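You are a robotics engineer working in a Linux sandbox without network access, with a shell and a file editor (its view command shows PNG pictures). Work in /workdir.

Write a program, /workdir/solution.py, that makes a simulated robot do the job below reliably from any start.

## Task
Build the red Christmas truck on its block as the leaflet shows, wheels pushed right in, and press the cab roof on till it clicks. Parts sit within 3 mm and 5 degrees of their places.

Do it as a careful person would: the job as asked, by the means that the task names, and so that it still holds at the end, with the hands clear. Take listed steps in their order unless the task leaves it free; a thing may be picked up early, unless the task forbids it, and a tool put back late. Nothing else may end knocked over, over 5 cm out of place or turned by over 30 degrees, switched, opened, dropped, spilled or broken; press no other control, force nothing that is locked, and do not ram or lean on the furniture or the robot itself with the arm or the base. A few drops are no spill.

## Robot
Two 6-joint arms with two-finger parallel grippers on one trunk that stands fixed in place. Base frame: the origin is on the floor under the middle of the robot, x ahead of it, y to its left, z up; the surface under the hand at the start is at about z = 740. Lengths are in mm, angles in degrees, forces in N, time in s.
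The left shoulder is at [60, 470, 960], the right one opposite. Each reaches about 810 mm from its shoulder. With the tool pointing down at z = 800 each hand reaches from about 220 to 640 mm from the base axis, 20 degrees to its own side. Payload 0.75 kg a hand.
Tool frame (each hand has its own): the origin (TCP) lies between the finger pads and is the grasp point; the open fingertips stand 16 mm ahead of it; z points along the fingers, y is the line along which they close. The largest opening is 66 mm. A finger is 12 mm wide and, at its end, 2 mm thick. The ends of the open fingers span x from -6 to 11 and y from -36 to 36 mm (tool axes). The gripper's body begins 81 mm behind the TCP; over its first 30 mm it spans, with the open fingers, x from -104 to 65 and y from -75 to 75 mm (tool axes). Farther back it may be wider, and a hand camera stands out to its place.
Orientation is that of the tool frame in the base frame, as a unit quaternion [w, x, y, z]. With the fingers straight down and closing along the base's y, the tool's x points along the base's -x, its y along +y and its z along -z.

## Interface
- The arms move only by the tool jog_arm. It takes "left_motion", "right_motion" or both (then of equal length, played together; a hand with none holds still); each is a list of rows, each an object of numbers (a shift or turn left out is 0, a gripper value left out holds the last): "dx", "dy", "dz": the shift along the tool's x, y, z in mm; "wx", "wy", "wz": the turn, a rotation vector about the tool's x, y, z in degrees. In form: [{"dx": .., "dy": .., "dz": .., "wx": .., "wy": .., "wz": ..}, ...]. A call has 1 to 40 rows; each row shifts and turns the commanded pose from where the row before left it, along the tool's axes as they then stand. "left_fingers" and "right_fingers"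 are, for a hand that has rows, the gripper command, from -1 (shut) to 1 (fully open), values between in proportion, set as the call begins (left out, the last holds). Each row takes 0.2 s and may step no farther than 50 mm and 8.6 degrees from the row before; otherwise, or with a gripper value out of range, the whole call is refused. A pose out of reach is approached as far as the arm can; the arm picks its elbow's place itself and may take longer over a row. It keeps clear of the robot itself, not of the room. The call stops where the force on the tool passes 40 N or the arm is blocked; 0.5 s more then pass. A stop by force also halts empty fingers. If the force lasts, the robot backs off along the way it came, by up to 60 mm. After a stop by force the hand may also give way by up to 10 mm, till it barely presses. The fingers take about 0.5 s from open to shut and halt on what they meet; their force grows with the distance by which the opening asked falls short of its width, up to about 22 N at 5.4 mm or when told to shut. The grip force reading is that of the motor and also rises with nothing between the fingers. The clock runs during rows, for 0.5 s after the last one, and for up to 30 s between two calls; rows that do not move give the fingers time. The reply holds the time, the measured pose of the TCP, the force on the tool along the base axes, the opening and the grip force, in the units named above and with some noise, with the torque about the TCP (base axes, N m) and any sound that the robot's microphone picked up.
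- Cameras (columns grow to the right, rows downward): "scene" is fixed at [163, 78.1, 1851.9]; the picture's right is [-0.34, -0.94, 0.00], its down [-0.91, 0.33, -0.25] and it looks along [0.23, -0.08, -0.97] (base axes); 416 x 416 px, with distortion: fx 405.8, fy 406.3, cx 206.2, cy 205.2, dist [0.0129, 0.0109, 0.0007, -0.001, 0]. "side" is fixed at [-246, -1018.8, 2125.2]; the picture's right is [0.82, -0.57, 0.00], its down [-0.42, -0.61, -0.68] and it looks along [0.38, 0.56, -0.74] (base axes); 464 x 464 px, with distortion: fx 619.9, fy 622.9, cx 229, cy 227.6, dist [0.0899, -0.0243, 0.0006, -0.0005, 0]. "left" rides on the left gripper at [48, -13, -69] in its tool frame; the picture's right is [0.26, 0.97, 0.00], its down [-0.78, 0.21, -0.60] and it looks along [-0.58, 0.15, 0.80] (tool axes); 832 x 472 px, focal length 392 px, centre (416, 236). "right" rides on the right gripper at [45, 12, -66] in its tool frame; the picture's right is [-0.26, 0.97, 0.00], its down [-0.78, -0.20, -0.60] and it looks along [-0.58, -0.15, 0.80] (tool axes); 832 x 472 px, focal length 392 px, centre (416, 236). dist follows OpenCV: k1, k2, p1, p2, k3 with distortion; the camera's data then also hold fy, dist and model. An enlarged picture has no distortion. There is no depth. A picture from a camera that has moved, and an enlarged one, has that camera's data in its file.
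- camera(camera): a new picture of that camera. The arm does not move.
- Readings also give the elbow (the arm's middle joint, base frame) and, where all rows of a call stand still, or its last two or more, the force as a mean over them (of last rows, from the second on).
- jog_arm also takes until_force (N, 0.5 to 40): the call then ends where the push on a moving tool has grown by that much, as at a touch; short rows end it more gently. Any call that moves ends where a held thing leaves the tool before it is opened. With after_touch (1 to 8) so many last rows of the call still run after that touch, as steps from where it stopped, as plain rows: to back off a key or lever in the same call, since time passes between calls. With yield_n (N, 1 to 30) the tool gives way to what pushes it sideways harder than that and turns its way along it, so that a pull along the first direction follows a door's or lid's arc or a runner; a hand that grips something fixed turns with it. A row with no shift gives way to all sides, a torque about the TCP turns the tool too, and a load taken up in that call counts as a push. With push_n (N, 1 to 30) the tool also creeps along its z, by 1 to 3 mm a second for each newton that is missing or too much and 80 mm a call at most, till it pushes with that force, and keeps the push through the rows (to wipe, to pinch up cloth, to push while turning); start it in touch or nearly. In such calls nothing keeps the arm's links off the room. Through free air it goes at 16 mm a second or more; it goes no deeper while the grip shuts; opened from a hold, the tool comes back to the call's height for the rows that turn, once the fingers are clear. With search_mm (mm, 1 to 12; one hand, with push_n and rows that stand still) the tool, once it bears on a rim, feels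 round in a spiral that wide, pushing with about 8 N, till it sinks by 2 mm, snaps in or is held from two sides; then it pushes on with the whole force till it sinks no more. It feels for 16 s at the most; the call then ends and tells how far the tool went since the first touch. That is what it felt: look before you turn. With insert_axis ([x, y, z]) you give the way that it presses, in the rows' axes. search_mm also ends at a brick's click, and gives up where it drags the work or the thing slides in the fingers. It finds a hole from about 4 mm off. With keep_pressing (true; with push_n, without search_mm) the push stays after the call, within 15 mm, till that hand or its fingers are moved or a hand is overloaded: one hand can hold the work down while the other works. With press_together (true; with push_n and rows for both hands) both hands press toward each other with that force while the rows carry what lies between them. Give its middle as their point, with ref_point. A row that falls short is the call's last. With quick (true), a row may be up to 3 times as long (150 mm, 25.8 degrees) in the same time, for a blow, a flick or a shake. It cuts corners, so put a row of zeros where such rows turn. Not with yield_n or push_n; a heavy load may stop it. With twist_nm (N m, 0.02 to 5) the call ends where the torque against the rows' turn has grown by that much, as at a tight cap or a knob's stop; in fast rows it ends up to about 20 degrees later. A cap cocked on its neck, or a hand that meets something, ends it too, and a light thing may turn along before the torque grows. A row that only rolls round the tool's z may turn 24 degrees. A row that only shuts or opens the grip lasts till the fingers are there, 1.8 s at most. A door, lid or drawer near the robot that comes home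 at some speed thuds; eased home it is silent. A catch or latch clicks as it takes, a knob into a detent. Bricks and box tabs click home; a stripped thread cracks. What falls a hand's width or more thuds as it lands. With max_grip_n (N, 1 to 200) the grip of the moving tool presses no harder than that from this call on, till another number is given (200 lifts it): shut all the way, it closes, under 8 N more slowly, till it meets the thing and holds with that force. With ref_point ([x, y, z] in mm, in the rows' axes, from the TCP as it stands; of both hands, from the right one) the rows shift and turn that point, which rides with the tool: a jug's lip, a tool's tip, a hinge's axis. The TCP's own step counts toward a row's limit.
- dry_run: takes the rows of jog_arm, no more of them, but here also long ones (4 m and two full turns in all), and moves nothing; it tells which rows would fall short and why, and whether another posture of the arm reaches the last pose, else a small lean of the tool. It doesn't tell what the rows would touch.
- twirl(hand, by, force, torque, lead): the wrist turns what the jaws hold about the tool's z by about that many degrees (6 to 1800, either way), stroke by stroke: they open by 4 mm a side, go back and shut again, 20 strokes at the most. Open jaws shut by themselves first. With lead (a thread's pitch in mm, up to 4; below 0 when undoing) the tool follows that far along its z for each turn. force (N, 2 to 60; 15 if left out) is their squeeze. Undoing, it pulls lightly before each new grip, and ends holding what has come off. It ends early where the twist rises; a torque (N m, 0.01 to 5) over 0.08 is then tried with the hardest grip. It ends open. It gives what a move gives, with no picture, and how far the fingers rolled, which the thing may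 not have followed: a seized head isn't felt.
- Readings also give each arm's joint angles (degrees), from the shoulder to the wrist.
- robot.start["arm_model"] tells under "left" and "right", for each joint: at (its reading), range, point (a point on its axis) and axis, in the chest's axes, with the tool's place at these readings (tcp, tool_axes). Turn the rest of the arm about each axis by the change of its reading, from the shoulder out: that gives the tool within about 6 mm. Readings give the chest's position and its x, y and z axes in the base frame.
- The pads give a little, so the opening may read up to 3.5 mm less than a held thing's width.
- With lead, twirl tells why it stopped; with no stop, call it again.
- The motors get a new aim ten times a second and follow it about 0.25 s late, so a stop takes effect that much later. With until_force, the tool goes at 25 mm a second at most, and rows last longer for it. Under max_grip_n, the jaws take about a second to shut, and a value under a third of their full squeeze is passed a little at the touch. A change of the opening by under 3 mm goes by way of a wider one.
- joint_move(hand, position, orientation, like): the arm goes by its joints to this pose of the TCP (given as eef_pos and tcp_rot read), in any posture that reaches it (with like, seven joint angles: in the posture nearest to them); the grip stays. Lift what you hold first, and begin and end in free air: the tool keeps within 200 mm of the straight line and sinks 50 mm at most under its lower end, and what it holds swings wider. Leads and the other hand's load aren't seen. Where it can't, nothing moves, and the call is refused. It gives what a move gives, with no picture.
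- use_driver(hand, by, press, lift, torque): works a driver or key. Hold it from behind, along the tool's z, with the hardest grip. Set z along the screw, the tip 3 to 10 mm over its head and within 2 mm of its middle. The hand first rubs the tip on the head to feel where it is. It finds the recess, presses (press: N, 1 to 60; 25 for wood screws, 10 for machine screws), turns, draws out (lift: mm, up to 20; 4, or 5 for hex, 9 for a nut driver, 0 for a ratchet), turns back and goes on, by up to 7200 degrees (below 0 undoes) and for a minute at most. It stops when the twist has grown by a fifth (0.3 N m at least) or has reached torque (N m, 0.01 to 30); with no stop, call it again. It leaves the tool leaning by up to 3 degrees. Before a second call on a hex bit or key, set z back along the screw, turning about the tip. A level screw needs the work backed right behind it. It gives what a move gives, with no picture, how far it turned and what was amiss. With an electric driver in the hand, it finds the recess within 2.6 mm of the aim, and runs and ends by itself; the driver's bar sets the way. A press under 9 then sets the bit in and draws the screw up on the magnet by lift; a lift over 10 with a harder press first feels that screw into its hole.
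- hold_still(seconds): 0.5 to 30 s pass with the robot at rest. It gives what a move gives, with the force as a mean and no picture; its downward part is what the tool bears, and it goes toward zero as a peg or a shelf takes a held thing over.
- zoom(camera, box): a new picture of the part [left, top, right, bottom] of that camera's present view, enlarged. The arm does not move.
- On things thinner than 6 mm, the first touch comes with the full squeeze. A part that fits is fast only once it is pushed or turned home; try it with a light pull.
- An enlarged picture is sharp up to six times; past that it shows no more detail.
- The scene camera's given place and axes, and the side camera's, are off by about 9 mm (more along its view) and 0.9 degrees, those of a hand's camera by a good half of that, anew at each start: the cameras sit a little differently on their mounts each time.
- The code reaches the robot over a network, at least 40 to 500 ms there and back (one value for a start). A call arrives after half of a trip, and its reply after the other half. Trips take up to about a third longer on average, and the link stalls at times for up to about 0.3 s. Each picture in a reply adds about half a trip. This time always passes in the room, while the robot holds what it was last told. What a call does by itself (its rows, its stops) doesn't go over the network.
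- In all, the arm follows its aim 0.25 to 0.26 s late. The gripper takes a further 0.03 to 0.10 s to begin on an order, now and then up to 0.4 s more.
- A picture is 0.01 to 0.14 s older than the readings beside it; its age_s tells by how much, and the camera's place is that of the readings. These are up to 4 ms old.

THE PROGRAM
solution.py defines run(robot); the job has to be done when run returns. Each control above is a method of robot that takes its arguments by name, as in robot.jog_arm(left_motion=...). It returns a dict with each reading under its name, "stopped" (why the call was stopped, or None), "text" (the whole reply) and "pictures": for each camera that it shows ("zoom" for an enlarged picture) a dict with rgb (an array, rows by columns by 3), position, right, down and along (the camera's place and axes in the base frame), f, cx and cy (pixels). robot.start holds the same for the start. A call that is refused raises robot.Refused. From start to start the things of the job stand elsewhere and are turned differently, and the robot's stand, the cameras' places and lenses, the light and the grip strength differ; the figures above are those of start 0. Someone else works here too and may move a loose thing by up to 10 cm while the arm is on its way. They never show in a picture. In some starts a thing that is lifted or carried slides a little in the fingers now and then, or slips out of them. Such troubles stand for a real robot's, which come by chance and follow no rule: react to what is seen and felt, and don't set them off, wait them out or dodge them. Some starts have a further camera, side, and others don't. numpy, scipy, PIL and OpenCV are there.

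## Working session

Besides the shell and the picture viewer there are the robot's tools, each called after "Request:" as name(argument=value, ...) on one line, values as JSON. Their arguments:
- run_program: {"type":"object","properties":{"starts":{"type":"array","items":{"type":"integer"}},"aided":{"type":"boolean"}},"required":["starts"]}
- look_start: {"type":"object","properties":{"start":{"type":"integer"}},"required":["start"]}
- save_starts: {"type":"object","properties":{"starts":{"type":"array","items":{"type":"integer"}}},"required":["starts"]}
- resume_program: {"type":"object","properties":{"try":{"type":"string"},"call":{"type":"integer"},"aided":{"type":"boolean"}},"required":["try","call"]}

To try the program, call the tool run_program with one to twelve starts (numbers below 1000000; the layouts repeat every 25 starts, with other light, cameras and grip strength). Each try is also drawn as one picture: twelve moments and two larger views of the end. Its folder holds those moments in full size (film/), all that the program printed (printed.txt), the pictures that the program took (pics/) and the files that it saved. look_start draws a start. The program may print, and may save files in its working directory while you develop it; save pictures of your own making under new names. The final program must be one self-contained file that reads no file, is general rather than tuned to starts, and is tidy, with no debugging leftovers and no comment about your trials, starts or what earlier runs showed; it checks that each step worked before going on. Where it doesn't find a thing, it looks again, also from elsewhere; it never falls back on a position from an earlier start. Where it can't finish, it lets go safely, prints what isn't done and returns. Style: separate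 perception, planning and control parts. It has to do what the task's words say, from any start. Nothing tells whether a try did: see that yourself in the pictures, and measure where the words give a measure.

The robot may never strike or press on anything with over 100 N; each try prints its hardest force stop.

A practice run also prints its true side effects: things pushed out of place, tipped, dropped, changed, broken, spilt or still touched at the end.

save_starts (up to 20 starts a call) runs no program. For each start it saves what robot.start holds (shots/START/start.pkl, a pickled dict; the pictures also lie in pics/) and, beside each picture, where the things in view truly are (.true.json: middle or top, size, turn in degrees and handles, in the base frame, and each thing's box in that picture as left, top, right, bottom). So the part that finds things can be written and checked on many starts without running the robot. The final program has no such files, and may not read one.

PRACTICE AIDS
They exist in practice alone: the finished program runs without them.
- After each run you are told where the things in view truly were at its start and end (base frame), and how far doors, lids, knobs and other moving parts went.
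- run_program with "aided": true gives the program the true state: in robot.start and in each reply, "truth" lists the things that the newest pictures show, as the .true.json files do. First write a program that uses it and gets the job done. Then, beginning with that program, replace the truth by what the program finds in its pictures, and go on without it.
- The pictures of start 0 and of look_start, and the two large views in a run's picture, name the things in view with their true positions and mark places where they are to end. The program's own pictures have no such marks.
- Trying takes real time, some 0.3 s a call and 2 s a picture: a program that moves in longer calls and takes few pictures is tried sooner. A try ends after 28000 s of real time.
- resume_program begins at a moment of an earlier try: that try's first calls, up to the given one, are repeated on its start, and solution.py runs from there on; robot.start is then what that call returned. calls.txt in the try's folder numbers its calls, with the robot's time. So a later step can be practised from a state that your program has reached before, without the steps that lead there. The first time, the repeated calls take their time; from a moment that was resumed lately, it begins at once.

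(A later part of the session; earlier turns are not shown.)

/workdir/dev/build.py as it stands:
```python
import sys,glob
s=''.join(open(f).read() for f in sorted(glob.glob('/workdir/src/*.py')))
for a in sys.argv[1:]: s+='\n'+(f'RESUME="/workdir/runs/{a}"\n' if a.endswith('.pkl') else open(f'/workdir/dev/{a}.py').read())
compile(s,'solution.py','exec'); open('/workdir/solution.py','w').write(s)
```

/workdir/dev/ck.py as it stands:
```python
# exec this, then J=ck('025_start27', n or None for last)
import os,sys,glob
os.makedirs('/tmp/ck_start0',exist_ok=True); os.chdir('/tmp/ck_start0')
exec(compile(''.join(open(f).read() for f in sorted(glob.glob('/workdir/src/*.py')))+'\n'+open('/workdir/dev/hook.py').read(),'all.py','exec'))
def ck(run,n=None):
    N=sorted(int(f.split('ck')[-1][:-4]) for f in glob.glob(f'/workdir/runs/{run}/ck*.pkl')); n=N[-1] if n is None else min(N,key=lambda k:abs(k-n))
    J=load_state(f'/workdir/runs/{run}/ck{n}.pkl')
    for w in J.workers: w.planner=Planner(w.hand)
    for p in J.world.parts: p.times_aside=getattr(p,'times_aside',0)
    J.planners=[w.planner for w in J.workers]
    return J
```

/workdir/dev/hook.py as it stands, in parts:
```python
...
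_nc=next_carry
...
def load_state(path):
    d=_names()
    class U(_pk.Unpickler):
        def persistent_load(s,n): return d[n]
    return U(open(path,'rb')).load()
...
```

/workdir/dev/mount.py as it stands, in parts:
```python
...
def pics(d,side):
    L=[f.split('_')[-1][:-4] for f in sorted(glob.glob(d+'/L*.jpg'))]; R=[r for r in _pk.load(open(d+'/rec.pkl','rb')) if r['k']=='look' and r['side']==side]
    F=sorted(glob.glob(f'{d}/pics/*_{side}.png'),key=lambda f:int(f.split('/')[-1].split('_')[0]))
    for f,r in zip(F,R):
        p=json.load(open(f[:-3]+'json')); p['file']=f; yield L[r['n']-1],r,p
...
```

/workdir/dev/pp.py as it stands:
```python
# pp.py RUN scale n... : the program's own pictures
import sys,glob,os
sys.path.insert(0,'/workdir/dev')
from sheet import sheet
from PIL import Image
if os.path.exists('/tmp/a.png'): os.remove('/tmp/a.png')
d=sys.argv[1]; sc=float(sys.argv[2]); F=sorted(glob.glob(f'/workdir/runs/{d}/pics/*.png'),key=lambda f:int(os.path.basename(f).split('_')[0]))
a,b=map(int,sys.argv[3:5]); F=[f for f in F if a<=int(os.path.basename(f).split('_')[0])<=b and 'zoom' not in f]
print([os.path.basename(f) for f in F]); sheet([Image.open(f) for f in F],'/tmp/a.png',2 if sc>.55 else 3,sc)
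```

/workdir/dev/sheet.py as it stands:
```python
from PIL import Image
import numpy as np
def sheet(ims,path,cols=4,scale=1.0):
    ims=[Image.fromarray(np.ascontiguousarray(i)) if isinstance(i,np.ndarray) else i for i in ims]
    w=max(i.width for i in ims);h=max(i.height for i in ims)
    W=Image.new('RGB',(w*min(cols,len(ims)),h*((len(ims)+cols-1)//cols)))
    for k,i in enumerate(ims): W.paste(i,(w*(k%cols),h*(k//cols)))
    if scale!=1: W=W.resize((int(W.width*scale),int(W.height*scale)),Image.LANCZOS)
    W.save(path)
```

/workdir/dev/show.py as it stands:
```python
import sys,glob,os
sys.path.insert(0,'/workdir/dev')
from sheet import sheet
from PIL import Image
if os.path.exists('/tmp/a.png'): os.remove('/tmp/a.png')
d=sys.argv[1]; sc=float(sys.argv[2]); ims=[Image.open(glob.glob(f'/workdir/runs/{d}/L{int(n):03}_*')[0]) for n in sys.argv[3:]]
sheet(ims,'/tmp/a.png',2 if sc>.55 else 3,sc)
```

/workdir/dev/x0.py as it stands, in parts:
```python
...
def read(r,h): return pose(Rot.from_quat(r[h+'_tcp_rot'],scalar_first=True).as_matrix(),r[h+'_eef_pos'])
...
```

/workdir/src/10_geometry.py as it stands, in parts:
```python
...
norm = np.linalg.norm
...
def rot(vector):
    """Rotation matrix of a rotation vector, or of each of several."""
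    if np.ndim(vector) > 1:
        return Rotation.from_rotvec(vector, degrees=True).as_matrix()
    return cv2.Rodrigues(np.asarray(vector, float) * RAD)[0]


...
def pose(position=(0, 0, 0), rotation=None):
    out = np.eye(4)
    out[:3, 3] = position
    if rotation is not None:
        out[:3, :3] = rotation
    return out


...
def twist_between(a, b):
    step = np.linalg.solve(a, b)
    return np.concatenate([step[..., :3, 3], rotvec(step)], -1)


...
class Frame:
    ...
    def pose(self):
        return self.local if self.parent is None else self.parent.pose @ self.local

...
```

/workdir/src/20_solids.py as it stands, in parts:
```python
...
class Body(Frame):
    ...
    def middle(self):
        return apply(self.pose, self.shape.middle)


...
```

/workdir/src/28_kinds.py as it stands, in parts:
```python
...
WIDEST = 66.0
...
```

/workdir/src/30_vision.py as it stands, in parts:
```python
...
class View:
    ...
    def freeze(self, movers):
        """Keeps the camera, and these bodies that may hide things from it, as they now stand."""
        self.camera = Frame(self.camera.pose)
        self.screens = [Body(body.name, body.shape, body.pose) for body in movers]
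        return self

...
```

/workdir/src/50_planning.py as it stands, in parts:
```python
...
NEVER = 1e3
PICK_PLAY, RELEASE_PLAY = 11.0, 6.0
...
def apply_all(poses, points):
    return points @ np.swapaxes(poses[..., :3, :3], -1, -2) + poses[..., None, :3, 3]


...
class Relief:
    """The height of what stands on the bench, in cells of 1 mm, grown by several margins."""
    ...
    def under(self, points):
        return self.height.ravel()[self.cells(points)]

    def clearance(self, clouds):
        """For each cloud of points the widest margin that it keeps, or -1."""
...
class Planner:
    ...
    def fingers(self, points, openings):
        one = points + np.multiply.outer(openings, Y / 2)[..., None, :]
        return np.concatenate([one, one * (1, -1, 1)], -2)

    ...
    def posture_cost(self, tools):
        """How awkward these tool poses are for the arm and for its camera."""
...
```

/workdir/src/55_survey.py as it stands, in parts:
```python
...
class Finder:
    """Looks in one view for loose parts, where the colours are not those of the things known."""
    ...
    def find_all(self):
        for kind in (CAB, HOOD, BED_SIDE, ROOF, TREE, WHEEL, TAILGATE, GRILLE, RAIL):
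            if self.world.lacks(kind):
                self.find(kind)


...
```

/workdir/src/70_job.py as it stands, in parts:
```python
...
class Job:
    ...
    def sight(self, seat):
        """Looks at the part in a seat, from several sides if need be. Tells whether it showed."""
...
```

```bash
cd /workdir && sed -n '/^def cast/,$p' src/20_solids.py; cat > /tmp/t7.py <<'EOF'
exec(open('/workdir/dev/ck.py').read())
import tracemalloc
W,v=load_state('/workdir/runs/033_start102/sv0.pkl')
tracemalloc.start()
P={}
def meas(name,f):
    def g(*a,**k):
        c=tracemalloc.get_traced_memory()[0]; tracemalloc.reset_peak(); r=f(*a,**k); P[name]=max(P.get(name,0),(tracemalloc.get_traced_memory()[1]-c)//10**6); return r
    return g
cast=meas('cast',cast)
for c,n in((Finder,'_lowered'),(Finder,'_scores'),(Finder,'_background'),(Fit,'search'),(Planner,'room_cost'),(Planner,'room'),(Planner,'posture_cost')): setattr(c,n,meas(n,getattr(c,n)))
F=Finder(W,v.freeze(W.arms)); print(F.material.shape,tracemalloc.get_traced_memory())
F.find_all(); print(P)
J=ck('034_start126',386); w=J.world
r=_nc(J.planners,w,w.seats[8]); print(P, tracemalloc.get_traced_memory())
EOF
python /tmp/t7.py
```

```text
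def cast(bodies, origin, rays):
    """Depth, material, normal and index of the body that each unit ray meets first."""
    depth = np.full(len(rays), 1e4)
    material, normal = np.zeros(len(rays), int), np.tile(Z, (len(rays), 1))
    owner = np.full(len(rays), -1)
    for index, body in enumerate(bodies):
        where = body.pose
        offset = apply(where, body.shape.middle) - origin
        outside = offset @ offset - body.shape.radius ** 2
        which = np.flatnonzero(rays @ offset > (np.sqrt(outside) if outside > 0 else -np.inf))
        if len(which):
            d, m, n = body.shape.cast(apply(inv(where), origin), rays[which] @ where[:3, :3])
            hit = d < depth[which]
            which = which[hit]
            depth[which], material[which], owner[which] = d[hit], m[hit], index
            normal[which] = n[hit] @ where[:3, :3].T
    return depth, material, normal, owner
(551, 585) (70037401, 160306521)
{'cast': 23, '_background': 37, 'search': 80, '_lowered': 60, '_scores': 33}
{'cast': 23, '_background': 37, 'search': 80, '_lowered': 60, '_scores': 33, 'posture_cost': 1, 'room_cost': 11} (131068880, 158700752)
```

```bash
cd /workdir && grep -c "_scores" src/55_survey.py && python dev/build.py hook truthsurvey && timeout 280 python dev/fake.py 9 2>&1 | grep -i "built\|not done\|crash\|END" | cut -c1-200; python dev/build.py hook; mkdir -p bak/037 && cp src/* bak/037/
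ls runs | tail -3
```

```text
2
The truck is built.
1486.3 END cpu 39 MB 193
036_start167
036_start173
036_start174
```

Request:
run_program(starts=[150,151,155,158,161,163,168,170,172])

```text
start 150: the program ran to its end; ended at 1587 s after 714 calls; force stops 0; side effects: none; picture: runs/037_start150/film.png
truly, at the start (base frame, mm): truck wheel middle [290.0, 74.0, 771.0], turned 180.0 degrees; truck wheel middle [370.0, 74.0, 771.0], turned 180.0 degrees; bed side middle [481.0, 68.0, 766.0], turned -96.0 degrees; stake rail middle [622.0, 99.0, 762.0], turned 89.0 degrees; little fir tree middle [599.0, 335.0, 757.0], turned 8.0 degrees; truck wheel middle [320.0, -162.0, 771.0], turned 119.0 degrees; truck wheel middle [400.0, -183.0, 771.0], turned 72.0 degrees; bed side middle [500.0, -180.0, 766.0], turned 0.0 degrees; stake rail middle [587.0, -235.0, 771.0], turned 79.0 degrees; little fir tree middle [697.0, -340.0, 757.0], turned -92.0 degrees; truck hood middle [298.0, 225.0, 768.0], turned 115.0 degrees; truck cab middle [393.0, -313.0, 789.0], turned 57.0 degrees; radiator grille middle [400.0, 195.0, 773.0], turned 0.0 degrees; tailgate middle [470.0, 210.0, 773.0], turned 0.0 degrees; cab roof middle [260.0, -338.0, 756.0], turned -79.0 degrees; truck chassis middle [422.0, -50.0, 781.0], turned 0.0 degrees
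truly, at the end (base frame, mm): truck wheel middle [499.0, -14.0, 775.0], turned 178.0 degrees; truck wheel middle [345.0, -8.0, 775.0], turned 179.0 degrees; bed side middle [496.0, -95.0, 802.0], turned -2.0 degrees; stake rail middle [497.0, -87.0, 827.0], turned -2.0 degrees; little fir tree middle [523.0, -53.0, 826.0], turned -154.0 degrees; truck wheel middle [342.0, -85.0, 775.0], turned -2.0 degrees; truck wheel middle [496.0, -91.0, 775.0], turned -2.0 degrees; bed side middle [499.0, -9.0, 802.0], turned 178.0 degrees; stake rail middle [499.0, -17.0, 827.0], turned -2.0 degrees; little fir tree middle [472.0, -51.0, 826.0], turned 5.0 degrees; truck hood middle [344.0, -47.0, 804.0], turned -2.0 degrees; truck cab middle [409.0, -49.0, 825.0], turned -2.0 degrees; radiator grille middle [304.0, -45.0, 797.0], turned -2.0 degrees; tailgate middle [547.0, -54.0, 797.0], turned -2.0 degrees; cab roof middle [409.0, -49.0, 864.0], turned 178.0 degrees; red napkin middle [376.0, 425.0, 756.0], its own corners [[355.0, 524.0, 741.0], [283.0, 417.0, 745.0], [344.0, 330.0, 769.0], [477.0, 463.0, 741.0]], 35% lying open
The truck is built.

start 151: the program ran to its end; ended at 1782 s after 681 calls; force stops 0; side effects: none; picture: runs/037_start151/film.png
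truly, at the start (base frame, mm): truck wheel middle [312.0, 100.0, 771.0], turned 89.0 degrees; truck wheel middle [427.0, 83.0, 771.0], turned 114.0 degrees; bed side middle [546.0, 68.0, 766.0], turned -58.0 degrees; stake rail middle [525.0, 145.0, 775.0], turned 0.0 degrees; little fir tree middle [642.0, 243.0, 790.0], turned 95.0 degrees; truck wheel middle [290.0, -174.0, 771.0], turned 0.0 degrees; truck wheel middle [397.0, -195.0, 771.0], turned 116.0 degrees; bed side middle [500.0, -180.0, 766.0], turned 0.0 degrees; stake rail middle [597.0, -372.0, 762.0], turned 167.0 degrees; little fir tree middle [469.0, -296.0, 799.0], turned -169.0 degrees; truck hood middle [294.0, 203.0, 768.0], turned -164.0 degrees; truck cab middle [380.0, -290.0, 789.0], turned 0.0 degrees; radiator grille middle [400.0, 195.0, 773.0], turned 0.0 degrees; tailgate middle [470.0, 210.0, 773.0], turned 0.0 degrees; cab roof middle [290.0, -335.0, 756.0], turned -91.0 degrees; truck chassis middle [422.0, -50.0, 781.0], turned 0.0 degrees
truly, at the end (base frame, mm): truck wheel middle [344.0, -11.0, 775.0], turned 179.0 degrees; truck wheel middle [498.0, -13.0, 775.0], turned 180.0 degrees; bed side middle [498.0, -9.0, 802.0], turned 180.0 degrees; stake rail middle [498.0, -17.0, 827.0], turned 0.0 degrees; little fir tree middle [472.0, -51.0, 826.0], turned 47.0 degrees; truck wheel middle [498.0, -90.0, 775.0], turned 0.0 degrees; truck wheel middle [343.0, -89.0, 775.0], turned -1.0 degrees; bed side middle [497.0, -94.0, 802.0], turned 0.0 degrees; stake rail middle [497.0, -86.0, 827.0], turned 180.0 degrees; little fir tree middle [524.0, -52.0, 826.0], turned 135.0 degrees; truck hood middle [344.0, -50.0, 804.0], turned 0.0 degrees; truck cab middle [409.0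, -51.0, 825.0], turned 179.0 degrees; radiator grille middle [304.0, -50.0, 797.0], turned 0.0 degrees; tailgate middle [548.0, -52.0, 797.0], turned 0.0 degrees; cab roof middle [409.0, -51.0, 864.0], turned 180.0 degrees; red napkin middle [376.0, 425.0, 756.0], its own corners [[355.0, 524.0, 741.0], [283.0, 417.0, 745.0], [344.0, 330.0, 769.0], [477.0, 463.0, 741.0]], 35% lying open
The truck is built.

start 155: the program ran to its end; ended at 1504 s after 646 calls; force stops 0; side effects: none; picture: runs/037_start155/film.png
truly, at the start (base frame, mm): truck wheel middle [297.0, 186.0, 771.0], turned -129.0 degrees; truck wheel middle [469.0, 185.0, 771.0], turned -76.0 degrees; bed side middle [567.0, 173.0, 766.0], turned 3.0 degrees; stake rail middle [525.0, 295.0, 775.0], turned 0.0 degrees; little fir tree middle [555.0, 238.0, 799.0], turned 70.0 degrees; truck wheel middle [290.0, -24.0, 771.0], turned 0.0 degrees; truck wheel middle [348.0, -24.0, 771.0], turned -87.0 degrees; bed side middle [500.0, -30.0, 766.0], turned 0.0 degrees; stake rail middle [480.0, -109.0, 771.0], turned -53.0 degrees; little fir tree middle [387.0, -194.0, 799.0], turned 165.0 degrees; truck hood middle [315.0, 322.0, 768.0], turned -27.0 degrees; truck cab middle [381.0, -97.0, 789.0], turned -79.0 degrees; radiator grille middle [400.0, 345.0, 773.0], turned 0.0 degrees; tailgate middle [470.0, 360.0, 773.0], turned 0.0 degrees; cab roof middle [290.0, -140.0, 756.0], turned 0.0 degrees; truck chassis middle [422.0, 100.0, 781.0], turned 0.0 degrees
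truly, at the end (base frame, mm): truck wheel middle [342.0, 137.0, 775.0], turned 180.0 degrees; truck wheel middle [496.0, 138.0, 775.0], turned -180.0 degrees; bed side middle [496.0, 142.0, 802.0], turned -180.0 degrees; stake rail middle [496.0, 134.0, 827.0], turned -180.0 degrees; little fir tree middle [522.0, 99.0, 826.0], turned 157.0 degrees; truck wheel middle [496.0, 61.0, 775.0], turned 0.0 degrees; truck wheel middle [342.0, 61.0, 775.0], turned 0.0 degrees; bed side middle [496.0, 57.0, 802.0], turned 0.0 degrees; stake rail middle [496.0, 65.0, 827.0], turned 0.0 degrees; little fir tree middle [470.0, 99.0, 826.0], turned 131.0 degrees; truck hood middle [342.0, 99.0, 804.0], turned 0.0 degrees; truck cab middle [407.0, 99.0, 825.0], turned -1.0 degrees; radiator grille middle [302.0, 99.0, 797.0], turned 0.0 degrees; tailgate middle [546.0, 99.0, 797.0], turned 0.0 degrees; cab roof middle [407.0, 99.0, 864.0], turned 180.0 degrees; cross panel middle [397.0, -715.0, 804.0], turned -90.0 degrees
At the right stake rail: the stake rail lies otherwise than it seemed.
The truck is built.

start 158: the program ran to its end; ended at 2040 s after 785 calls; force stops 0; side effects: none; picture: runs/037_start158/film.png
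truly, at the start (base frame, mm): truck wheel middle [390.0, 74.0, 771.0], turned -180.0 degrees; truck wheel middle [461.0, 41.0, 771.0], turned -88.0 degrees; bed side middle [578.0, 92.0, 766.0], turned -13.0 degrees; stake rail middle [625.0, 145.0, 775.0], turned 0.0 degrees; little fir tree middle [459.0, 112.0, 799.0], turned 108.0 degrees; truck wheel middle [365.0, -180.0, 771.0], turned -150.0 degrees; truck wheel middle [487.0, -154.0, 771.0], turned -67.0 degrees; bed side middle [658.0, -182.0, 766.0], turned -26.0 degrees; stake rail middle [726.0, -371.0, 762.0], turned -109.0 degrees; little fir tree middle [604.0, -313.0, 799.0], turned 142.0 degrees; truck hood middle [389.0, 230.0, 768.0], turned 106.0 degrees; truck cab middle [514.0, -331.0, 789.0], turned -56.0 degrees; radiator grille middle [500.0, 195.0, 773.0], turned 0.0 degrees; tailgate middle [570.0, 210.0, 773.0], turned 0.0 degrees; cab roof middle [390.0, -290.0, 756.0], turned 0.0 degrees; red napkin middle [476.0, 425.0, 756.0], its own corners [[455.0, 524.0, 741.0], [383.0, 417.0, 745.0], [444.0, 330.0, 769.0], [577.0, 463.0, 741.0]], 35% lying open
truly, at the end (base frame, mm): truck wheel middle [592.0, -10.0, 775.0], turned -177.0 degrees; truck wheel middle [439.0, -15.0, 775.0], turned -178.0 degrees; bed side middle [592.0, -5.0, 802.0], turned -178.0 degrees; stake rail middle [592.0, -13.0, 827.0], turned 2.0 degrees; little fir tree middle [620.0, -47.0, 826.0], turned 129.0 degrees; truck wheel middle [595.0, -87.0, 775.0], turned 1.0 degrees; truck wheel middle [441.0, -91.0, 775.0], turned 2.0 degrees; bed side middle [595.0, -91.0, 802.0], turned 1.0 degrees; stake rail middle [594.0, -83.0, 827.0], turned -179.0 degrees; little fir tree middle [568.0, -49.0, 826.0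], turned 114.0 degrees; truck hood middle [440.0, -53.0, 804.0], turned 2.0 degrees; truck cab middle [505.0, -51.0, 825.0], turned 2.0 degrees; radiator grille middle [400.0, -54.0, 797.0], turned 2.0 degrees; tailgate middle [644.0, -47.0, 797.0], turned 2.0 degrees; cab roof middle [505.0, -51.0, 864.0], turned -178.0 degrees; red napkin middle [476.0, 425.0, 756.0], its own corners [[455.0, 524.0, 741.0], [383.0, 417.0, 745.0], [444.0, 330.0, 769.0], [577.0, 463.0, 741.0]], 35% lying open
The truck is built.

start 161: the program ran to its end; ended at 1876 s after 856 calls; force stops 0; side effects: none; picture: runs/037_start161/film.png
truly, at the start (base frame, mm): truck wheel middle [285.0, 92.0, 762.0], turned -80.0 degrees; truck wheel middle [386.0, 85.0, 771.0], turned -128.0 degrees; bed side middle [550.0, 80.0, 766.0], turned 180.0 degrees; stake rail middle [572.0, 112.0, 763.0], turned -5.0 degrees; little fir tree middle [669.0, 220.0, 790.0], turned 60.0 degrees; truck wheel middle [331.0, -191.0, 771.0], turned 132.0 degrees; truck wheel middle [420.0, -174.0, 771.0], turned 0.0 degrees; bed side middle [653.0, -124.0, 766.0], turned 83.0 degrees; stake rail middle [513.0, -180.0, 771.0], turned 19.0 degrees; little fir tree middle [525.0, -294.0, 799.0], turned 32.0 degrees; truck hood middle [367.0, 211.0, 768.0], turned 52.0 degrees; truck cab middle [430.0, -290.0, 789.0], turned 0.0 degrees; radiator grille middle [450.0, 195.0, 773.0], turned 0.0 degrees; tailgate middle [520.0, 210.0, 773.0], turned 0.0 degrees; cab roof middle [319.0, -323.0, 756.0], turned 164.0 degrees; truck chassis middle [472.0, -50.0, 781.0], turned 0.0 degrees
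truly, at the end (base frame, mm): truck wheel middle [544.0, -12.0, 775.0], turned -179.0 degrees; truck wheel middle [390.0, -12.0, 775.0], turned 180.0 degrees; bed side middle [544.0, -7.0, 802.0], turned -180.0 degrees; stake rail middle [544.0, -84.0, 827.0], turned 0.0 degrees; little fir tree middle [519.0, -50.0, 826.0], turned -47.0 degrees; truck wheel middle [544.0, -88.0, 775.0], turned 0.0 degrees; truck wheel middle [390.0, -89.0, 775.0], turned 0.0 degrees; bed side middle [544.0, -93.0, 802.0], turned 0.0 degrees; stake rail middle [544.0, -15.0, 827.0], turned 0.0 degrees; little fir tree middle [570.0, -50.0, 826.0], turned -73.0 degrees; truck hood middle [391.0, -51.0, 804.0], turned 180.0 degrees; truck cab middle [455.0, -50.0, 825.0], turned 0.0 degrees; radiator grille middle [350.0, -51.0, 797.0], turned 0.0 degrees; tailgate middle [594.0, -49.0, 797.0], turned 0.0 degrees; cab roof middle [455.0, -50.0, 864.0], turned 0.0 degrees; red napkin middle [426.0, 425.0, 756.0], its own corners [[405.0, 524.0, 741.0], [333.0, 417.0, 745.0], [394.0, 330.0, 769.0], [527.0, 463.0, 741.0]], 35% lying open
The truck is built.

start 163: the program ran to its end; ended at 1651 s after 715 calls; force stops 0; side effects: none; picture: runs/037_start163/film.png
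truly, at the start (base frame, mm): truck wheel middle [359.0, 44.0, 771.0], turned 173.0 degrees; truck wheel middle [490.0, 42.0, 771.0], turned 59.0 degrees; bed side middle [600.0, 80.0, 766.0], turned 180.0 degrees; stake rail middle [535.0, 126.0, 771.0], turned -13.0 degrees; little fir tree middle [676.0, 252.0, 799.0], turned -154.0 degrees; truck wheel middle [373.0, -185.0, 771.0], turned 75.0 degrees; truck wheel middle [517.0, -202.0, 771.0], turned 12.0 degrees; bed side middle [661.0, -155.0, 766.0], turned 6.0 degrees; stake rail middle [670.0, -228.0, 768.0], turned 32.0 degrees; little fir tree middle [549.0, -266.0, 799.0], turned 119.0 degrees; truck hood middle [391.0, 170.0, 768.0], turned -2.0 degrees; truck cab middle [471.0, -309.0, 789.0], turned -177.0 degrees; radiator grille middle [500.0, 195.0, 773.0], turned 0.0 degrees; tailgate middle [570.0, 210.0, 773.0], turned 0.0 degrees; cab roof middle [390.0, -290.0, 756.0], turned 0.0 degrees; cross panel middle [497.0, -865.0, 804.0], turned -90.0 degrees
truly, at the end (base frame, mm): truck wheel middle [439.0, -14.0, 775.0], turned -179.0 degrees; truck wheel middle [593.0, -12.0, 775.0], turned -179.0 degrees; bed side middle [593.0, -8.0, 802.0], turned -179.0 degrees; stake rail middle [592.0, -16.0, 827.0], turned 1.0 degrees; little fir tree middle [567.0, -51.0, 826.0], turned 67.0 degrees; truck wheel middle [440.0, -90.0, 775.0], turned 1.0 degrees; truck wheel middle [593.0, -89.0, 775.0], turned 0.0 degrees; bed side middle [593.0, -94.0, 802.0], turned 0.0 degrees; stake rail middle [593.0, -85.0, 827.0], turned 1.0 degrees; little fir tree middle [619.0, -50.0, 826.0], turned 71.0 degrees; truck hood middle [439.0, -52.0, 804.0], turned -180.0 degrees; truck cab middle [504.0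, -51.0, 825.0], turned 0.0 degrees; radiator grille middle [399.0, -52.0, 797.0], turned 0.0 degrees; tailgate middle [643.0, -50.0, 797.0], turned 0.0 degrees; cab roof middle [504.0, -51.0, 864.0], turned -180.0 degrees; red napkin middle [476.0, 425.0, 756.0], its own corners [[455.0, 524.0, 741.0], [383.0, 417.0, 745.0], [444.0, 330.0, 769.0], [577.0, 463.0, 741.0]], 35% lying open
The truck is built.

start 168: the program ran to its end; ended at 1592 s after 675 calls; force stops 0; side effects: none; picture: runs/037_start168/film.png
truly, at the start (base frame, mm): truck wheel middle [320.0, 243.0, 771.0], turned 0.0 degrees; truck wheel middle [435.0, 147.0, 771.0], turned 51.0 degrees; bed side middle [623.0, 21.0, 755.0], turned -96.0 degrees; stake rail middle [568.0, 172.0, 771.0], turned 97.0 degrees; little fir tree middle [644.0, 345.0, 790.0], turned -153.0 degrees; truck wheel middle [303.0, -117.0, 771.0], turned 172.0 degrees; truck wheel middle [372.0, -98.0, 771.0], turned -36.0 degrees; bed side middle [459.0, -69.0, 766.0], turned -125.0 degrees; stake rail middle [636.0, -263.0, 762.0], turned 55.0 degrees; little fir tree middle [555.0, -295.0, 790.0], turned 41.0 degrees; truck hood middle [305.0, 336.0, 768.0], turned 112.0 degrees; truck cab middle [442.0, -225.0, 789.0], turned 126.0 degrees; radiator grille middle [400.0, 295.0, 773.0], turned 0.0 degrees; tailgate middle [470.0, 310.0, 773.0], turned 0.0 degrees; cab roof middle [262.0, -219.0, 756.0], turned -33.0 degrees; truck chassis middle [422.0, 50.0, 781.0], turned 0.0 degrees
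truly, at the end (base frame, mm): truck wheel middle [342.0, 87.0, 775.0], turned 180.0 degrees; truck wheel middle [496.0, 88.0, 775.0], turned -179.0 degrees; bed side middle [496.0, 6.0, 802.0], turned 0.0 degrees; stake rail middle [497.0, 84.0, 827.0], turned -180.0 degrees; little fir tree middle [523.0, 49.0, 826.0], turned 158.0 degrees; truck wheel middle [496.0, 11.0, 775.0], turned 0.0 degrees; truck wheel middle [342.0, 11.0, 775.0], turned 0.0 degrees; bed side middle [496.0, 92.0, 802.0], turned -180.0 degrees; stake rail middle [496.0, 14.0, 827.0], turned 0.0 degrees; little fir tree middle [471.0, 49.0, 826.0], turned -162.0 degrees; truck hood middle [343.0, 49.0, 804.0], turned -180.0 degrees; truck cab middle [407.0, 49.0, 825.0], turned -1.0 degrees; radiator grille middle [302.0, 49.0, 797.0], turned 0.0 degrees; tailgate middle [546.0, 49.0, 797.0], turned 0.0 degrees; cab roof middle [407.0, 49.0, 864.0], turned -180.0 degrees; cross panel middle [397.0, -765.0, 804.0], turned -90.0 degrees
At the rear right wheel: the right arm was stopped: stopped in row 10 (right hand): the held thing left the tool; the commanded pose is now the measured one.
The truck is built.

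start 170: the program ran to its end; ended at 1943 s after 873 calls; force stops 0; side effects: none; picture: runs/037_start170/film.png
truly, at the start (base frame, mm): truck wheel middle [340.0, 174.0, 771.0], turned -180.0 degrees; truck wheel middle [441.0, 142.0, 772.0], turned 98.0 degrees; bed side middle [464.0, -20.0, 766.0], turned 0.0 degrees; stake rail middle [636.0, 301.0, 771.0], turned 104.0 degrees; little fir tree middle [648.0, 34.0, 799.0], turned -49.0 degrees; truck wheel middle [340.0, -74.0, 771.0], turned 0.0 degrees; truck wheel middle [420.0, -74.0, 771.0], turned 0.0 degrees; bed side middle [599.0, -73.0, 766.0], turned -174.0 degrees; stake rail middle [531.0, -169.0, 771.0], turned 121.0 degrees; little fir tree middle [748.0, -239.0, 757.0], turned 102.0 degrees; truck hood middle [326.0, 272.0, 768.0], turned 174.0 degrees; truck cab middle [430.0, -190.0, 789.0], turned 0.0 degrees; radiator grille middle [450.0, 295.0, 773.0], turned 0.0 degrees; tailgate middle [520.0, 310.0, 773.0], turned 0.0 degrees; cab roof middle [318.0, -153.0, 756.0], turned -123.0 degrees; truck chassis middle [472.0, 50.0, 781.0], turned 0.0 degrees
truly, at the end (base frame, mm): truck wheel middle [394.0, 88.0, 775.0], turned -180.0 degrees; truck wheel middle [548.0, 88.0, 775.0], turned 177.0 degrees; bed side middle [548.0, 6.0, 802.0], turned 0.0 degrees; stake rail middle [548.0, 84.0, 827.0], turned -180.0 degrees; little fir tree middle [574.0, 49.0, 826.0], turned 77.0 degrees; truck wheel middle [548.0, 10.0, 775.0], turned -1.0 degrees; truck wheel middle [394.0, 11.0, 775.0], turned 1.0 degrees; bed side middle [548.0, 92.0, 802.0], turned -180.0 degrees; stake rail middle [548.0, 14.0, 827.0], turned 180.0 degrees; little fir tree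 middle [523.0, 49.0, 826.0], turned -80.0 degrees; truck hood middle [394.0, 49.0, 804.0], turned 0.0 degrees; truck cab middle [459.0, 49.0, 825.0], turned 0.0 degrees; radiator grille middle [354.0, 49.0, 797.0], turned 0.0 degrees; tailgate middle [598.0, 49.0, 797.0], turned 0.0 degrees; cab roof middle [459.0, 49.0, 864.0], turned 180.0 degrees; cross panel middle [447.0, -765.0, 804.0], turned -90.0 degrees
At the hood: the hood doesn't sit right.
The truck is built.

start 172: the program ran to its end; ended at 826 s after 465 calls; force stops 0; side effects: none; picture: runs/037_start172/film.png
truly, at the start (base frame, mm): truck wheel middle [290.0, 174.0, 771.0], turned 180.0 degrees; truck wheel middle [370.0, 174.0, 771.0], turned 180.0 degrees; bed side middle [542.0, 213.0, 766.0], turned -172.0 degrees; stake rail middle [599.0, 86.0, 771.0], turned 89.0 degrees; little fir tree middle [422.0, 234.0, 799.0], turned 13.0 degrees; truck wheel middle [259.0, -123.0, 771.0], turned 109.0 degrees; truck wheel middle [388.0, -90.0, 771.0], turned -88.0 degrees; bed side middle [567.0, -50.0, 766.0], turned 33.0 degrees; stake rail middle [514.0, -275.0, 752.0], turned -6.0 degrees; little fir tree middle [298.0, -185.0, 799.0], turned -3.0 degrees; truck hood middle [310.0, 286.0, 768.0], turned 0.0 degrees; truck cab middle [378.0, -219.0, 789.0], turned -103.0 degrees; radiator grille middle [400.0, 295.0, 773.0], turned 0.0 degrees; tailgate middle [470.0, 310.0, 773.0], turned 0.0 degrees; cab roof middle [259.0, -274.0, 753.0], turned 178.0 degrees; truck chassis middle [422.0, 50.0, 781.0], turned 0.0 degrees
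truly, at the end (base frame, mm): truck wheel middle [499.0, 86.0, 775.0], turned 178.0 degrees; truck wheel middle [345.0, 91.0, 775.0], turned 177.0 degrees; bed side middle [542.0, 213.0, 766.0], turned -172.0 degrees; stake rail middle [599.0, 86.0, 771.0], turned 89.0 degrees; little fir tree middle [422.0, 234.0, 799.0], turned 13.0 degrees; truck wheel middle [496.0, 9.0, 775.0], turned -1.0 degrees; truck wheel middle [342.0, 13.0, 775.0], turned -2.0 degrees; bed side middle [567.0, -50.0, 766.0], turned 33.0 degrees; stake rail middle [514.0, -275.0, 752.0], turned -6.0 degrees; little fir tree middle [298.0, -185.0, 799.0], turned -3.0 degrees; truck hood middle [343.0, 52.0, 804.0], turned -2.0 degrees; truck cab middle [408.0, 50.0, 825.0], turned 178.0 degrees; radiator grille middle [400.0, 295.0, 773.0], turned 0.0 degrees; tailgate middle [470.0, 310.0, 773.0], turned 0.0 degrees; cab roof middle [259.0, -274.0, 753.0], turned 178.0 degrees; cross panel middle [397.0, -765.0, 804.0], turned -90.0 degrees
At the roof: no roof can be brought to its place.
At the roof: no roof can be brought to its place.
At the roof: no roof can be brought to its place.
At the roof: no roof can be brought to its place.
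At the roof: no roof can be brought to its place.
At the roof: no roof can be brought to its place.
At the roof: no roof can be brought to its place.
At the roof: no roof can be brought to its place.
At the roof: no roof can be brought to its place.
At the roof: no roof can be brought to its place.
At the roof: no roof can be brought to its place.
At the roof: no roof can be brought to its place.
At the roof: no roof can be brought to its place.
At the roof: no roof can be brought to its place.
Not done: roof, grille, left bed side, right bed side, tailgate, rear tree, front tree, left stake rail, right stake rail.
```

```bash
cd /workdir; grep -n "roof" runs/037_start172/log.txt | cut -c1-220 | head -12; cat > /tmp/t2.py <<'EOF'
exec(open('/workdir/dev/ck.py').read())
J=ck('037_start172'); w=J.world
p=[p for p in w.loose if p.kind is ROOF][0]
rel=Relief([b for b in w.things if b is not p]); pl=J.planners[1]
T=(p.pose@ROOF.takes); n=T.shape[1]
pc=pl.posture_cost(T).ravel(); TT=T.reshape(-1,4,4); W=np.repeat(ROOF.widths,n)
ok=np.nonzero(pc<NEVER)[0]
f=np.concatenate([pl.fingers(pl.tip_cloud,W[ok]),pl.fingers(pl.finger_cloud,np.minimum(W[ok]+PICK_PLAY,WIDEST))],-2)
fc=rel.clearance(apply_all(TT[ok],f)); bc=rel.clearance(apply_all(TT[ok],pl.body_cloud))
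for k,a,b,ff in list(zip(ok,fc,bc,f)):
    if pc[k]>4: continue
    P=apply_all(TT[k],ff); d=P[:,2]-rel.under(P); i=d.argmin()
    Q=apply_all(TT[k],pl.body_cloud); e=Q[:,2]-rel.under(Q); j=e.argmin()
    print(k//n,k%n,round(pc[k],1),a,b,P[i].round(),round(d[i],1),Q[j].round(),round(e[j],1),Q[:,0].min().round())
print(w.platform.pose[:3,3],w.divider.pose[:3,3]); print(p.pose.round(2).tolist()); print([(q.name,q.middle.round()) for q in w.loose if norm(q.middle-p.middle)<170])
EOF
python /tmp/t2.py | awk '$2!="1"'
```

```text
1:  11.2 SURVEY L1 15s base[ 7 -1 5.] roof 0.83 d[-1 0 3.] t2/8 y-2
133: 515.7 == roof 0.5s None
134: 515.7 MISHAP no roof can be brought to its place
140: 534.8 INSPECT L60 3s roof [-165. -324. 5.] up[-0. -0.2 1. ] 0.73 -> roof [-166. -325. 5.] up[-0. -0.2 1. ] 0.74
141: 534.8 == roof 0.6s None
142: 534.8 MISHAP no roof can be brought to its place
148: 558.0 INSPECT L65 2s roof [-166. -324. 5.] up[-0. -0.2 1. ] 0.73 -> roof [-167. -325. 6.] up[-0. -0.1 1. ] 0.75
149: 558.0 == roof 0.4s None
150: 558.0 MISHAP no roof can be brought to its place
156: 580.2 INSPECT L70 2s roof [-166. -324. 5.] up[-0. -0.2 1. ] 0.72 -> roof [-166. -325. 5.] up[-0. -0.2 1. ] 0.75
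157: 580.2 == roof 0.5s None
158: 580.2 MISHAP no roof can be brought to its placeTraceback (most recent call last):
  File "/tmp/t2.py", line 2, in <module>
    J=ck('037_start172'); w=J.world
  File "<string>", line 7, in ck
  File "all.py", line 3184, in load_state
AttributeError: Can't get attribute 'Refused' on <module '__main__' from '/tmp/t2.py'>
```

```bash
cd /workdir && ls runs/037_start172 | grep "^L" | tail -8 | tr '\n' ' '; ls -d runs/*_start22 runs/*_start47 runs/*_start72 runs/*_start97 2>/dev/null; grep -h "== roof" runs/*_start72/log.txt runs/*_start97/log.txt | cut -c1-200
```

```text
L114_inspect.jpg L115_inspect.jpg L116_survey.jpg L117_inspect.jpg L118_inspect.jpg L119_inspect.jpg L120_inspect.jpg L121_survey.jpg runs/027_start72
runs/029_start97
 443.7 == roof 0.3s None
 468.5 == roof 0.2s None
 492.5 == roof 0.9s tree [-127. -235. 50.] cost 0 r w33 tilt0 gaze36 skew0 spare41 at[ 0. 0. 45.]
 526.1 == roof 0.3s roof [-166. -324. 4.] cost 33 r w57 tilt50 gaze17 skew0 spare26 at[ -0. -25. 8.] short0/0
 487.5 == roof 0.1s roof [-165. -324. 7.] cost 11 r w57 tilt10 gaze47 skew0 spare16 at[ -0. -25. 8.] short1/0
```

```bash
cd /workdir && echo "class Refused(Exception): pass" >> dev/ck.py; python /tmp/t2.py; python dev/show.py 037_start172 0.7 117 118
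```

```text
15 1 3.9 -1 -1 [-123. -240.   11.] -82.1 [-238. -225.   14.] -91.4 -240.0
17 0 3.2 -1 -1 [-235. -401.   -2.] -107.4 [-246. -417.    9.] -97.0 -248.0
17 1 1.8 -1 -1 [-124. -245.   31.] -54.3 [-239. -231.   39.] -67.0 -241.0
19 0 2.4 -1 -1 [-235. -395.   17.] -89.0 [-247. -412.   33.] -72.3 -248.0
19 1 1.0 1 -1 [-124. -249.   66.] 5.7 [-240. -244.   61.] -45.0 -243.0
20 1 1.2 0 -1 [-200. -319.   -0.] 8.6 [-242. -273.   83.] -22.4 -245.0
21 0 1.8 -1 -1 [-235. -389.   34.] -72.0 [-247. -401.   56.] -49.6 -248.0
21 1 0.5 0 -1 [-200. -319.   -0.] 8.6 [-242. -261.   79.] -27.0 -244.0
22 1 0.2 -1 -1 [-235. -345.   77.] -28.2 [-243. -296.   93.] -12.8 -246.0
23 0 3.2 -1 -1 [-235. -378.   50.] -55.6 [-247. -385.   75.] -30.6 -248.0
23 1 0.2 -1 -1 [-235. -336.   79.] -26.4 [-243. -283.   91.] -14.1 -245.0
24 0 3.6 -1 -1 [-235. -348.   71.] -34.7 [-246. -351.   91.] -14.5 -247.0
25 1 3.6 -1 -1 [-235. -348.   71.] -34.7 [-246. -351.   91.] -14.5 -247.0
26 0 0.2 -1 -1 [-235. -336.   79.] -26.4 [-243. -283.   91.] -14.1 -245.0
26 1 3.2 -1 -1 [-235. -378.   50.] -55.6 [-247. -385.   75.] -30.6 -248.0
27 0 0.2 -1 -1 [-235. -345.   77.] -28.2 [-243. -296.   93.] -12.8 -246.0
28 0 0.5 0 -1 [-200. -319.   -0.] 8.6 [-242. -261.   79.] -27.0 -244.0
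28 1 1.8 -1 -1 [-235. -389.   34.] -72.0 [-247. -401.   56.] -49.6 -248.0
29 0 1.2 0 -1 [-200. -319.   -0.] 8.6 [-242. -273.   83.] -22.4 -245.0
30 0 1.0 1 -1 [-124. -249.   66.] 5.7 [-240. -244.   61.] -45.0 -243.0
30 1 2.4 -1 -1 [-235. -395.   17.] -89.0 [-247. -412.   33.] -72.3 -248.0
32 0 1.8 -1 -1 [-124. -245.   31.] -54.3 [-239. -231.   39.] -67.0 -241.0
32 1 3.2 -1 -1 [-235. -401.   -2.] -107.4 [-246. -417.    9.] -97.0 -248.0
34 0 3.9 -1 -1 [-123. -240.   11.] -82.1 [-238. -225.   14.] -91.4 -240.0
65 0 3.2 -1 -1 [-235. -419.   -8.] -113.6 [-247. -442.    5.] -101.0 -249.0
65 1 1.8 -1 -1 [-124. -234.   26.] -73.5 [-238. -207.   43.] -63.0 -240.0
67 0 2.0 -1 -1 [-235. -419.   11.] -94.4 [-248. -437.   29.] -76.3 -249.0
67 1 1.0 -1 -1 [-124. -236.   45.] -55.1 [-239. -219.   65.] -41.0 -242.0
68 1 1.3 1 -1 [-136. -297.    5.] 5.5 [-241. -249.   87.] -18.4 -244.0
69 0 1.3 -1 -1 [-236. -413.   30.] -76.0 [-248. -426.   52.] -53.6 -249.0
69 1 0.5 -1 -1 [-125. -247.   60.] -21.2 [-241. -237.   83.] -23.0 -243.0
70 0 3.7 -1 -1 [-235. -393.   50.] -55.2 [-247. -398.   76.] -29.4 -248.0
70 1 0.2 0 -1 [-136. -296.    7.] 6.6 [-242. -271.   97.] -8.8 -245.0
71 0 2.8 -1 -1 [-236. -403.   46.] -59.6 [-248. -410.   71.] -34.6 -249.0
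71 1 0.2 0 -1 [-136. -296.    7.] 6.6 [-242. -258.   95.] -10.1 -245.0
72 1 3.1 -1 -1 [-235. -341.   76.] -29.6 [-245. -339.   93.] -12.5 -246.0
73 1 2.8 -1 -1 [-235. -329.   83.] -22.9 [-245. -327.   95.] -10.5 -246.0
74 0 0.2 -1 -1 [-235. -361.   68.] -37.6 [-244. -308.   87.] -18.1 -246.0
74 1 3.5 -1 -1 [-235. -354.   60.] -46.0 [-246. -360.   79.] -26.6 -247.0
75 0 0.5 -1 -1 [-235. -363.   67.] -38.3 [-244. -320.   89.] -16.8 -247.0
76 0 0.5 -1 -1 [-235. -335.   75.] -30.2 [-242. -286.   75.] -31.0 -245.0
76 1 2.1 -1 -1 [-235. -368.   42.] -63.1 [-246. -377.   60.] -45.7 -247.0
77 0 1.2 -1 -1 [-235. -350.   77.] -28.6 [-243. -298.   79.] -26.4 -246.0
78 0 1.0 0 -1 [-201. -345.   -5.] 3.8 [-241. -268.   57.] -49.0 -244.0
78 1 3.0 -1 -1 [-235. -377.   24.] -81.2 [-246. -388.   37.] -68.3 -247.0
80 0 1.8 1 -1 [-201. -347.   -6.] 3.4 [-240. -256.   35.] -70.9 -242.0
80 1 3.5 -1 -1 [-235. -385.    9.] -97.0 [-245. -393.   13.] -93.0 -247.0
82 0 3.5 -1 -1 [-125. -277.   -1.] -0.6 [-239. -250.   10.] -95.3 -241.0
[-417.9  -51.1 -744.4] [ -13.7 -349.9   -9. ]
[[-1.0, -0.04, -0.04, -165.61], [0.04, -0.99, -0.16, -322.99], [-0.03, -0.16, 0.99, -2.7], [0.0, 0.0, 0.0, 1.0]]
[('tree', array([-127., -235.,   52.])), ('roof', array([-166., -324.,    4.]))]
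```

View /tmp/a.png

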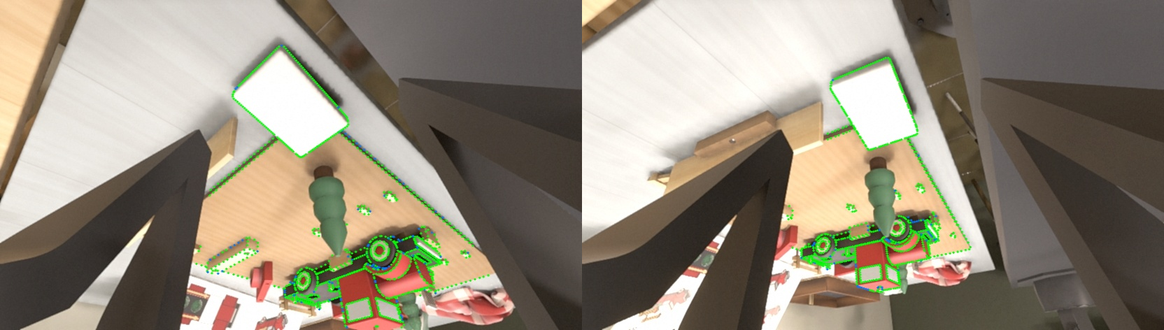

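```bash
cd /workdir && sed -n 1,150p src/35_world.py | sed -n '/^class ArmModel/,/^class Movable/p' | head -120; grep -n "^class\|^def" src/35_world.py src/10_geometry.py | tail -12; grep -n "def roof_shape" -A8 src/25_kit.py; grep -h -i "itself\|robot's own\|too close\|stand" runs/0[1-3]*/log.txt 2>/dev/null | cut -c1-260 | sort -u -k3 | head -5
```

```text
class ArmModel:
    """Where the tool truly is for the joint angles that the motors read.

    The errors are a twist of the base, a twist of the tool and the offsets of the four middle
    joints. They are learnt from every picture in which the hand's camera finds the board.
    """

    SPREAD = np.array([14, 14, 16, 0.7, 0.7, 1.3, 2, 2, 2, 0.7, 0.7, 2.5, 0.8, 0.8, 3, 1.8])
    SCATTER = np.diag([0.35, 0.35, 0.35, 0.12, 0.12, 0.12]) ** 2

    def __init__(self, chain, bench):
        self.chain, self.bench, self.base = chain, bench, np.eye(4)
        self.errors = np.zeros(len(self.SPREAD))
        self.covariance = np.diag(self.SPREAD ** 2)
        self.sightings = []
        self.trim = np.eye(4)

    def terms(self, errors):
        return (twisted(np.eye(4), errors[:6]) @ self.base, twisted(np.eye(4), errors[6:12]),
                np.r_[0, errors[12:], 0])

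    def _forward(self, joints, errors):
        base, tool, offsets = self.terms(errors)
        return base @ self.chain.forward(joints + offsets) @ tool

    def forward(self, joints):
        return self.bench.pose @ self._forward(joints, self.errors) @ self.trim

    def inverse(self, where, ease=False):
        base, tool, offsets = self.terms(self.errors)
        where = inv(self.bench.pose @ base) @ where @ inv(tool @ self.trim)
        joints, spare = self.chain.inverse(self.chain.eased(where) if ease else where)
        joints = joints - offsets
        return joints, np.minimum(spare, self.chain.spare(joints))

    def elbow_and_wrist(self, joints):
        base, _, offsets = self.terms(self.errors)
        return [apply(self.bench.pose @ base, point)
                for point in self.chain.elbow_and_wrist(joints + offsets)]

    @property
    def shoulder(self):
        return apply(self.bench.pose @ self.terms(self.errors)[0], self.chain.shoulder)

    def _slopes(self, joints):
        here = self._forward(joints, self.errors)
        return np.stack([twist_between(here, self._forward(joints, self.errors + 0.01 * step)) / 0.01
                         for step in np.eye(len(self.errors))], -1)

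    def uncertainty(self, joints):
        slopes = self._slopes(joints)
        return slopes @ self.covariance @ slopes.T + self.SCATTER

    def learn(self, joints, seen, information):
        weight = information @ np.linalg.inv(np.eye(6) + self.SCATTER @ information)
        self.sightings.append((joints, seen, weight))
        self.refit()
        self.trim = inv(self._forward(joints, self.errors)) @ seen

    def refit(self):
        all_joints, all_seen, weights = (np.array(column) for column in zip(*self.sightings))
        for _ in range(3):
            slopes = self._slopes(all_joints)
            miss = twist_between(self._forward(all_joints, self.errors), all_seen)
            surprise = np.einsum("ni,nij,nj->n", miss, weights, miss)
            pull = np.einsum("nik,nij,n->nkj", slopes, weights, 1 / (1 + surprise / (20 + 3 * np.median(surprise))))
            self.covariance = np.linalg.inv(np.diag(self.SPREAD ** -2) + np.einsum("nkj,njl->kl", pull, slopes))
            self.errors = self.errors + self.covariance @ (
                np.einsum("nkj,nj->k", pull, miss) - self.errors / self.SPREAD ** 2)


def tool_reading(reply, side):
    turning = Rotation.from_quat(np.roll(reply[f"{side}_tcp_rot"], -1))
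    return pose(reply[f"{side}_eef_pos"], turning.as_matrix())


class Hand:
    """The state of one arm, with the bodies by which it hides things from the cameras."""

    def __init__(self, side, start, bench):
        self.side = side
        self.sign = 1 if side == "left" else -1
        chest = pose(start["chest position"], squared_up(np.array(start["chest axes"]).T))
        self.chain = Chain(start["arm_model"][side], chest)
        self.model = ArmModel(self.chain, bench)
        self.given_mount = inv(tool_reading(start, side)) @ camera_pose(start["pictures"][side])
        self.tool = Frame(parent=bench)
        self.camera = Frame(self.given_mount, self.tool)
        self.gripper = Body("gripper", gripper_shape(-13 * self.sign), parent=self.tool)
        self.fingers = [Body("finger", finger_shape(s, 0.6), parent=self.tool) for s in (1, -1)]
        self.links = [Body("link", link_shape(length, 50), parent=bench)
                      for length in (self.chain.upper, self.chain.fore)]
        self.bodies = [*self.fingers, self.gripper, *self.links]
        self.joints = self.opening = self.held = None
        self.finger_pictures, self.mount_checks = [], 0
        self.take(start)

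    def remount(self, mount):
        """What the camera has seen so far stays, so the tool was elsewhere."""
        model, change = self.model, self.camera.local @ inv(mount)
        self.camera.local = mount
        if model.sightings:
            model.sightings = [(joints, seen @ change, weight) for joints, seen, weight in model.sightings]
            model.refit()

    def take(self, reply):
        self.opening = reply[f"{self.side}_grip_width"]
        for finger, sign in zip(self.fingers, (1, -1)):
            finger.local = pose(sign * self.opening / 2 * Y)
        self.joints = self.chain.inverse(tool_reading(reply, self.side))[0]
        self.place()

    def place(self):
        self.tool.pose = self.model.forward(self.joints)
        points = [self.model.shoulder, *self.model.elbow_and_wrist(self.joints)]
        for link, a, b in zip(self.links, points, points[1:]):
            link.pose = pose(a, swing(Z, unit(b - a)))


def spread_about(centre, axes, deviations):
src/10_geometry.py:69:def twisted(t, twist):
src/10_geometry.py:74:def twist_between(a, b):
src/10_geometry.py:79:def gap(a, b):
src/10_geometry.py:85:def blend(a, b, share):
src/10_geometry.py:89:def angle(a, b):
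src/10_geometry.py:93:def swing(a, b):
src/10_geometry.py:101:def levelled(t, height=0):
src/10_geometry.py:106:def squared_up(matrix):
src/10_geometry.py:111:class Frame:
src/10_geometry.py:135:def rot_y(a):
src/10_geometry.py:140:def rot_z(a):
src/10_geometry.py:145:class Chain:
66:def roof_shape():
67-    return Shape([box((0, 0, 7), (57.4, 87.4, 14), WHITE, bevel=1.8), spot((0, 0, 0), -Z, 4.2, SLATE)])
68-
69-
70-def grille_shape():
71-    return Shape([box((0, 0, 22), (5.9, 45.7, 44), WHITE, bevel=0.6)]
72-                 + [patch((side * 2.95, y, 23), side * X, (0, 3, 30), TYRE)
73-                    for y in np.linspace(-16, 16, 6) for side in (1, -1)])
74-
```

```bash
cd /workdir && cat src/10_geometry.py > solution.py && cat >> solution.py <<'EOF'

def run(robot):
    s=robot.start; q=s['right_tcp_rot']; T0=pose(s['right_eef_pos'],Rotation.from_quat(np.roll(q,-1)).as_matrix())
    K=("dx","dy","dz","wx","wy","wz"); first=True
    for z,yaw,lean,skew in ((770,90,0,0),(770,90,30,0),(770,90,-30,0),(770,90,0,5),(770,90,0,-5),(780,90,0,0),(790,90,0,0),(800,90,0,0),(770,-90,0,0),(770,0,0,0)):
        R=rot(yaw*Z)@rot(180*Y)@rot(lean*Y)@rot(skew*X)
        xs=list(range(320,200,-3)); P=[T0]+[pose((x,-274,z),R) for x in xs]
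        r=robot.dry_run(right_motion=[dict(zip(K,twist_between(a,b).round(2).tolist())) for a,b in zip(P,P[1:])])
        print(z,yaw,lean,skew,R[:,2].round(2),r['text'][:420 if first else 200].replace('\n',' | ')); first=False
EOF
```

```text
(no output)
```

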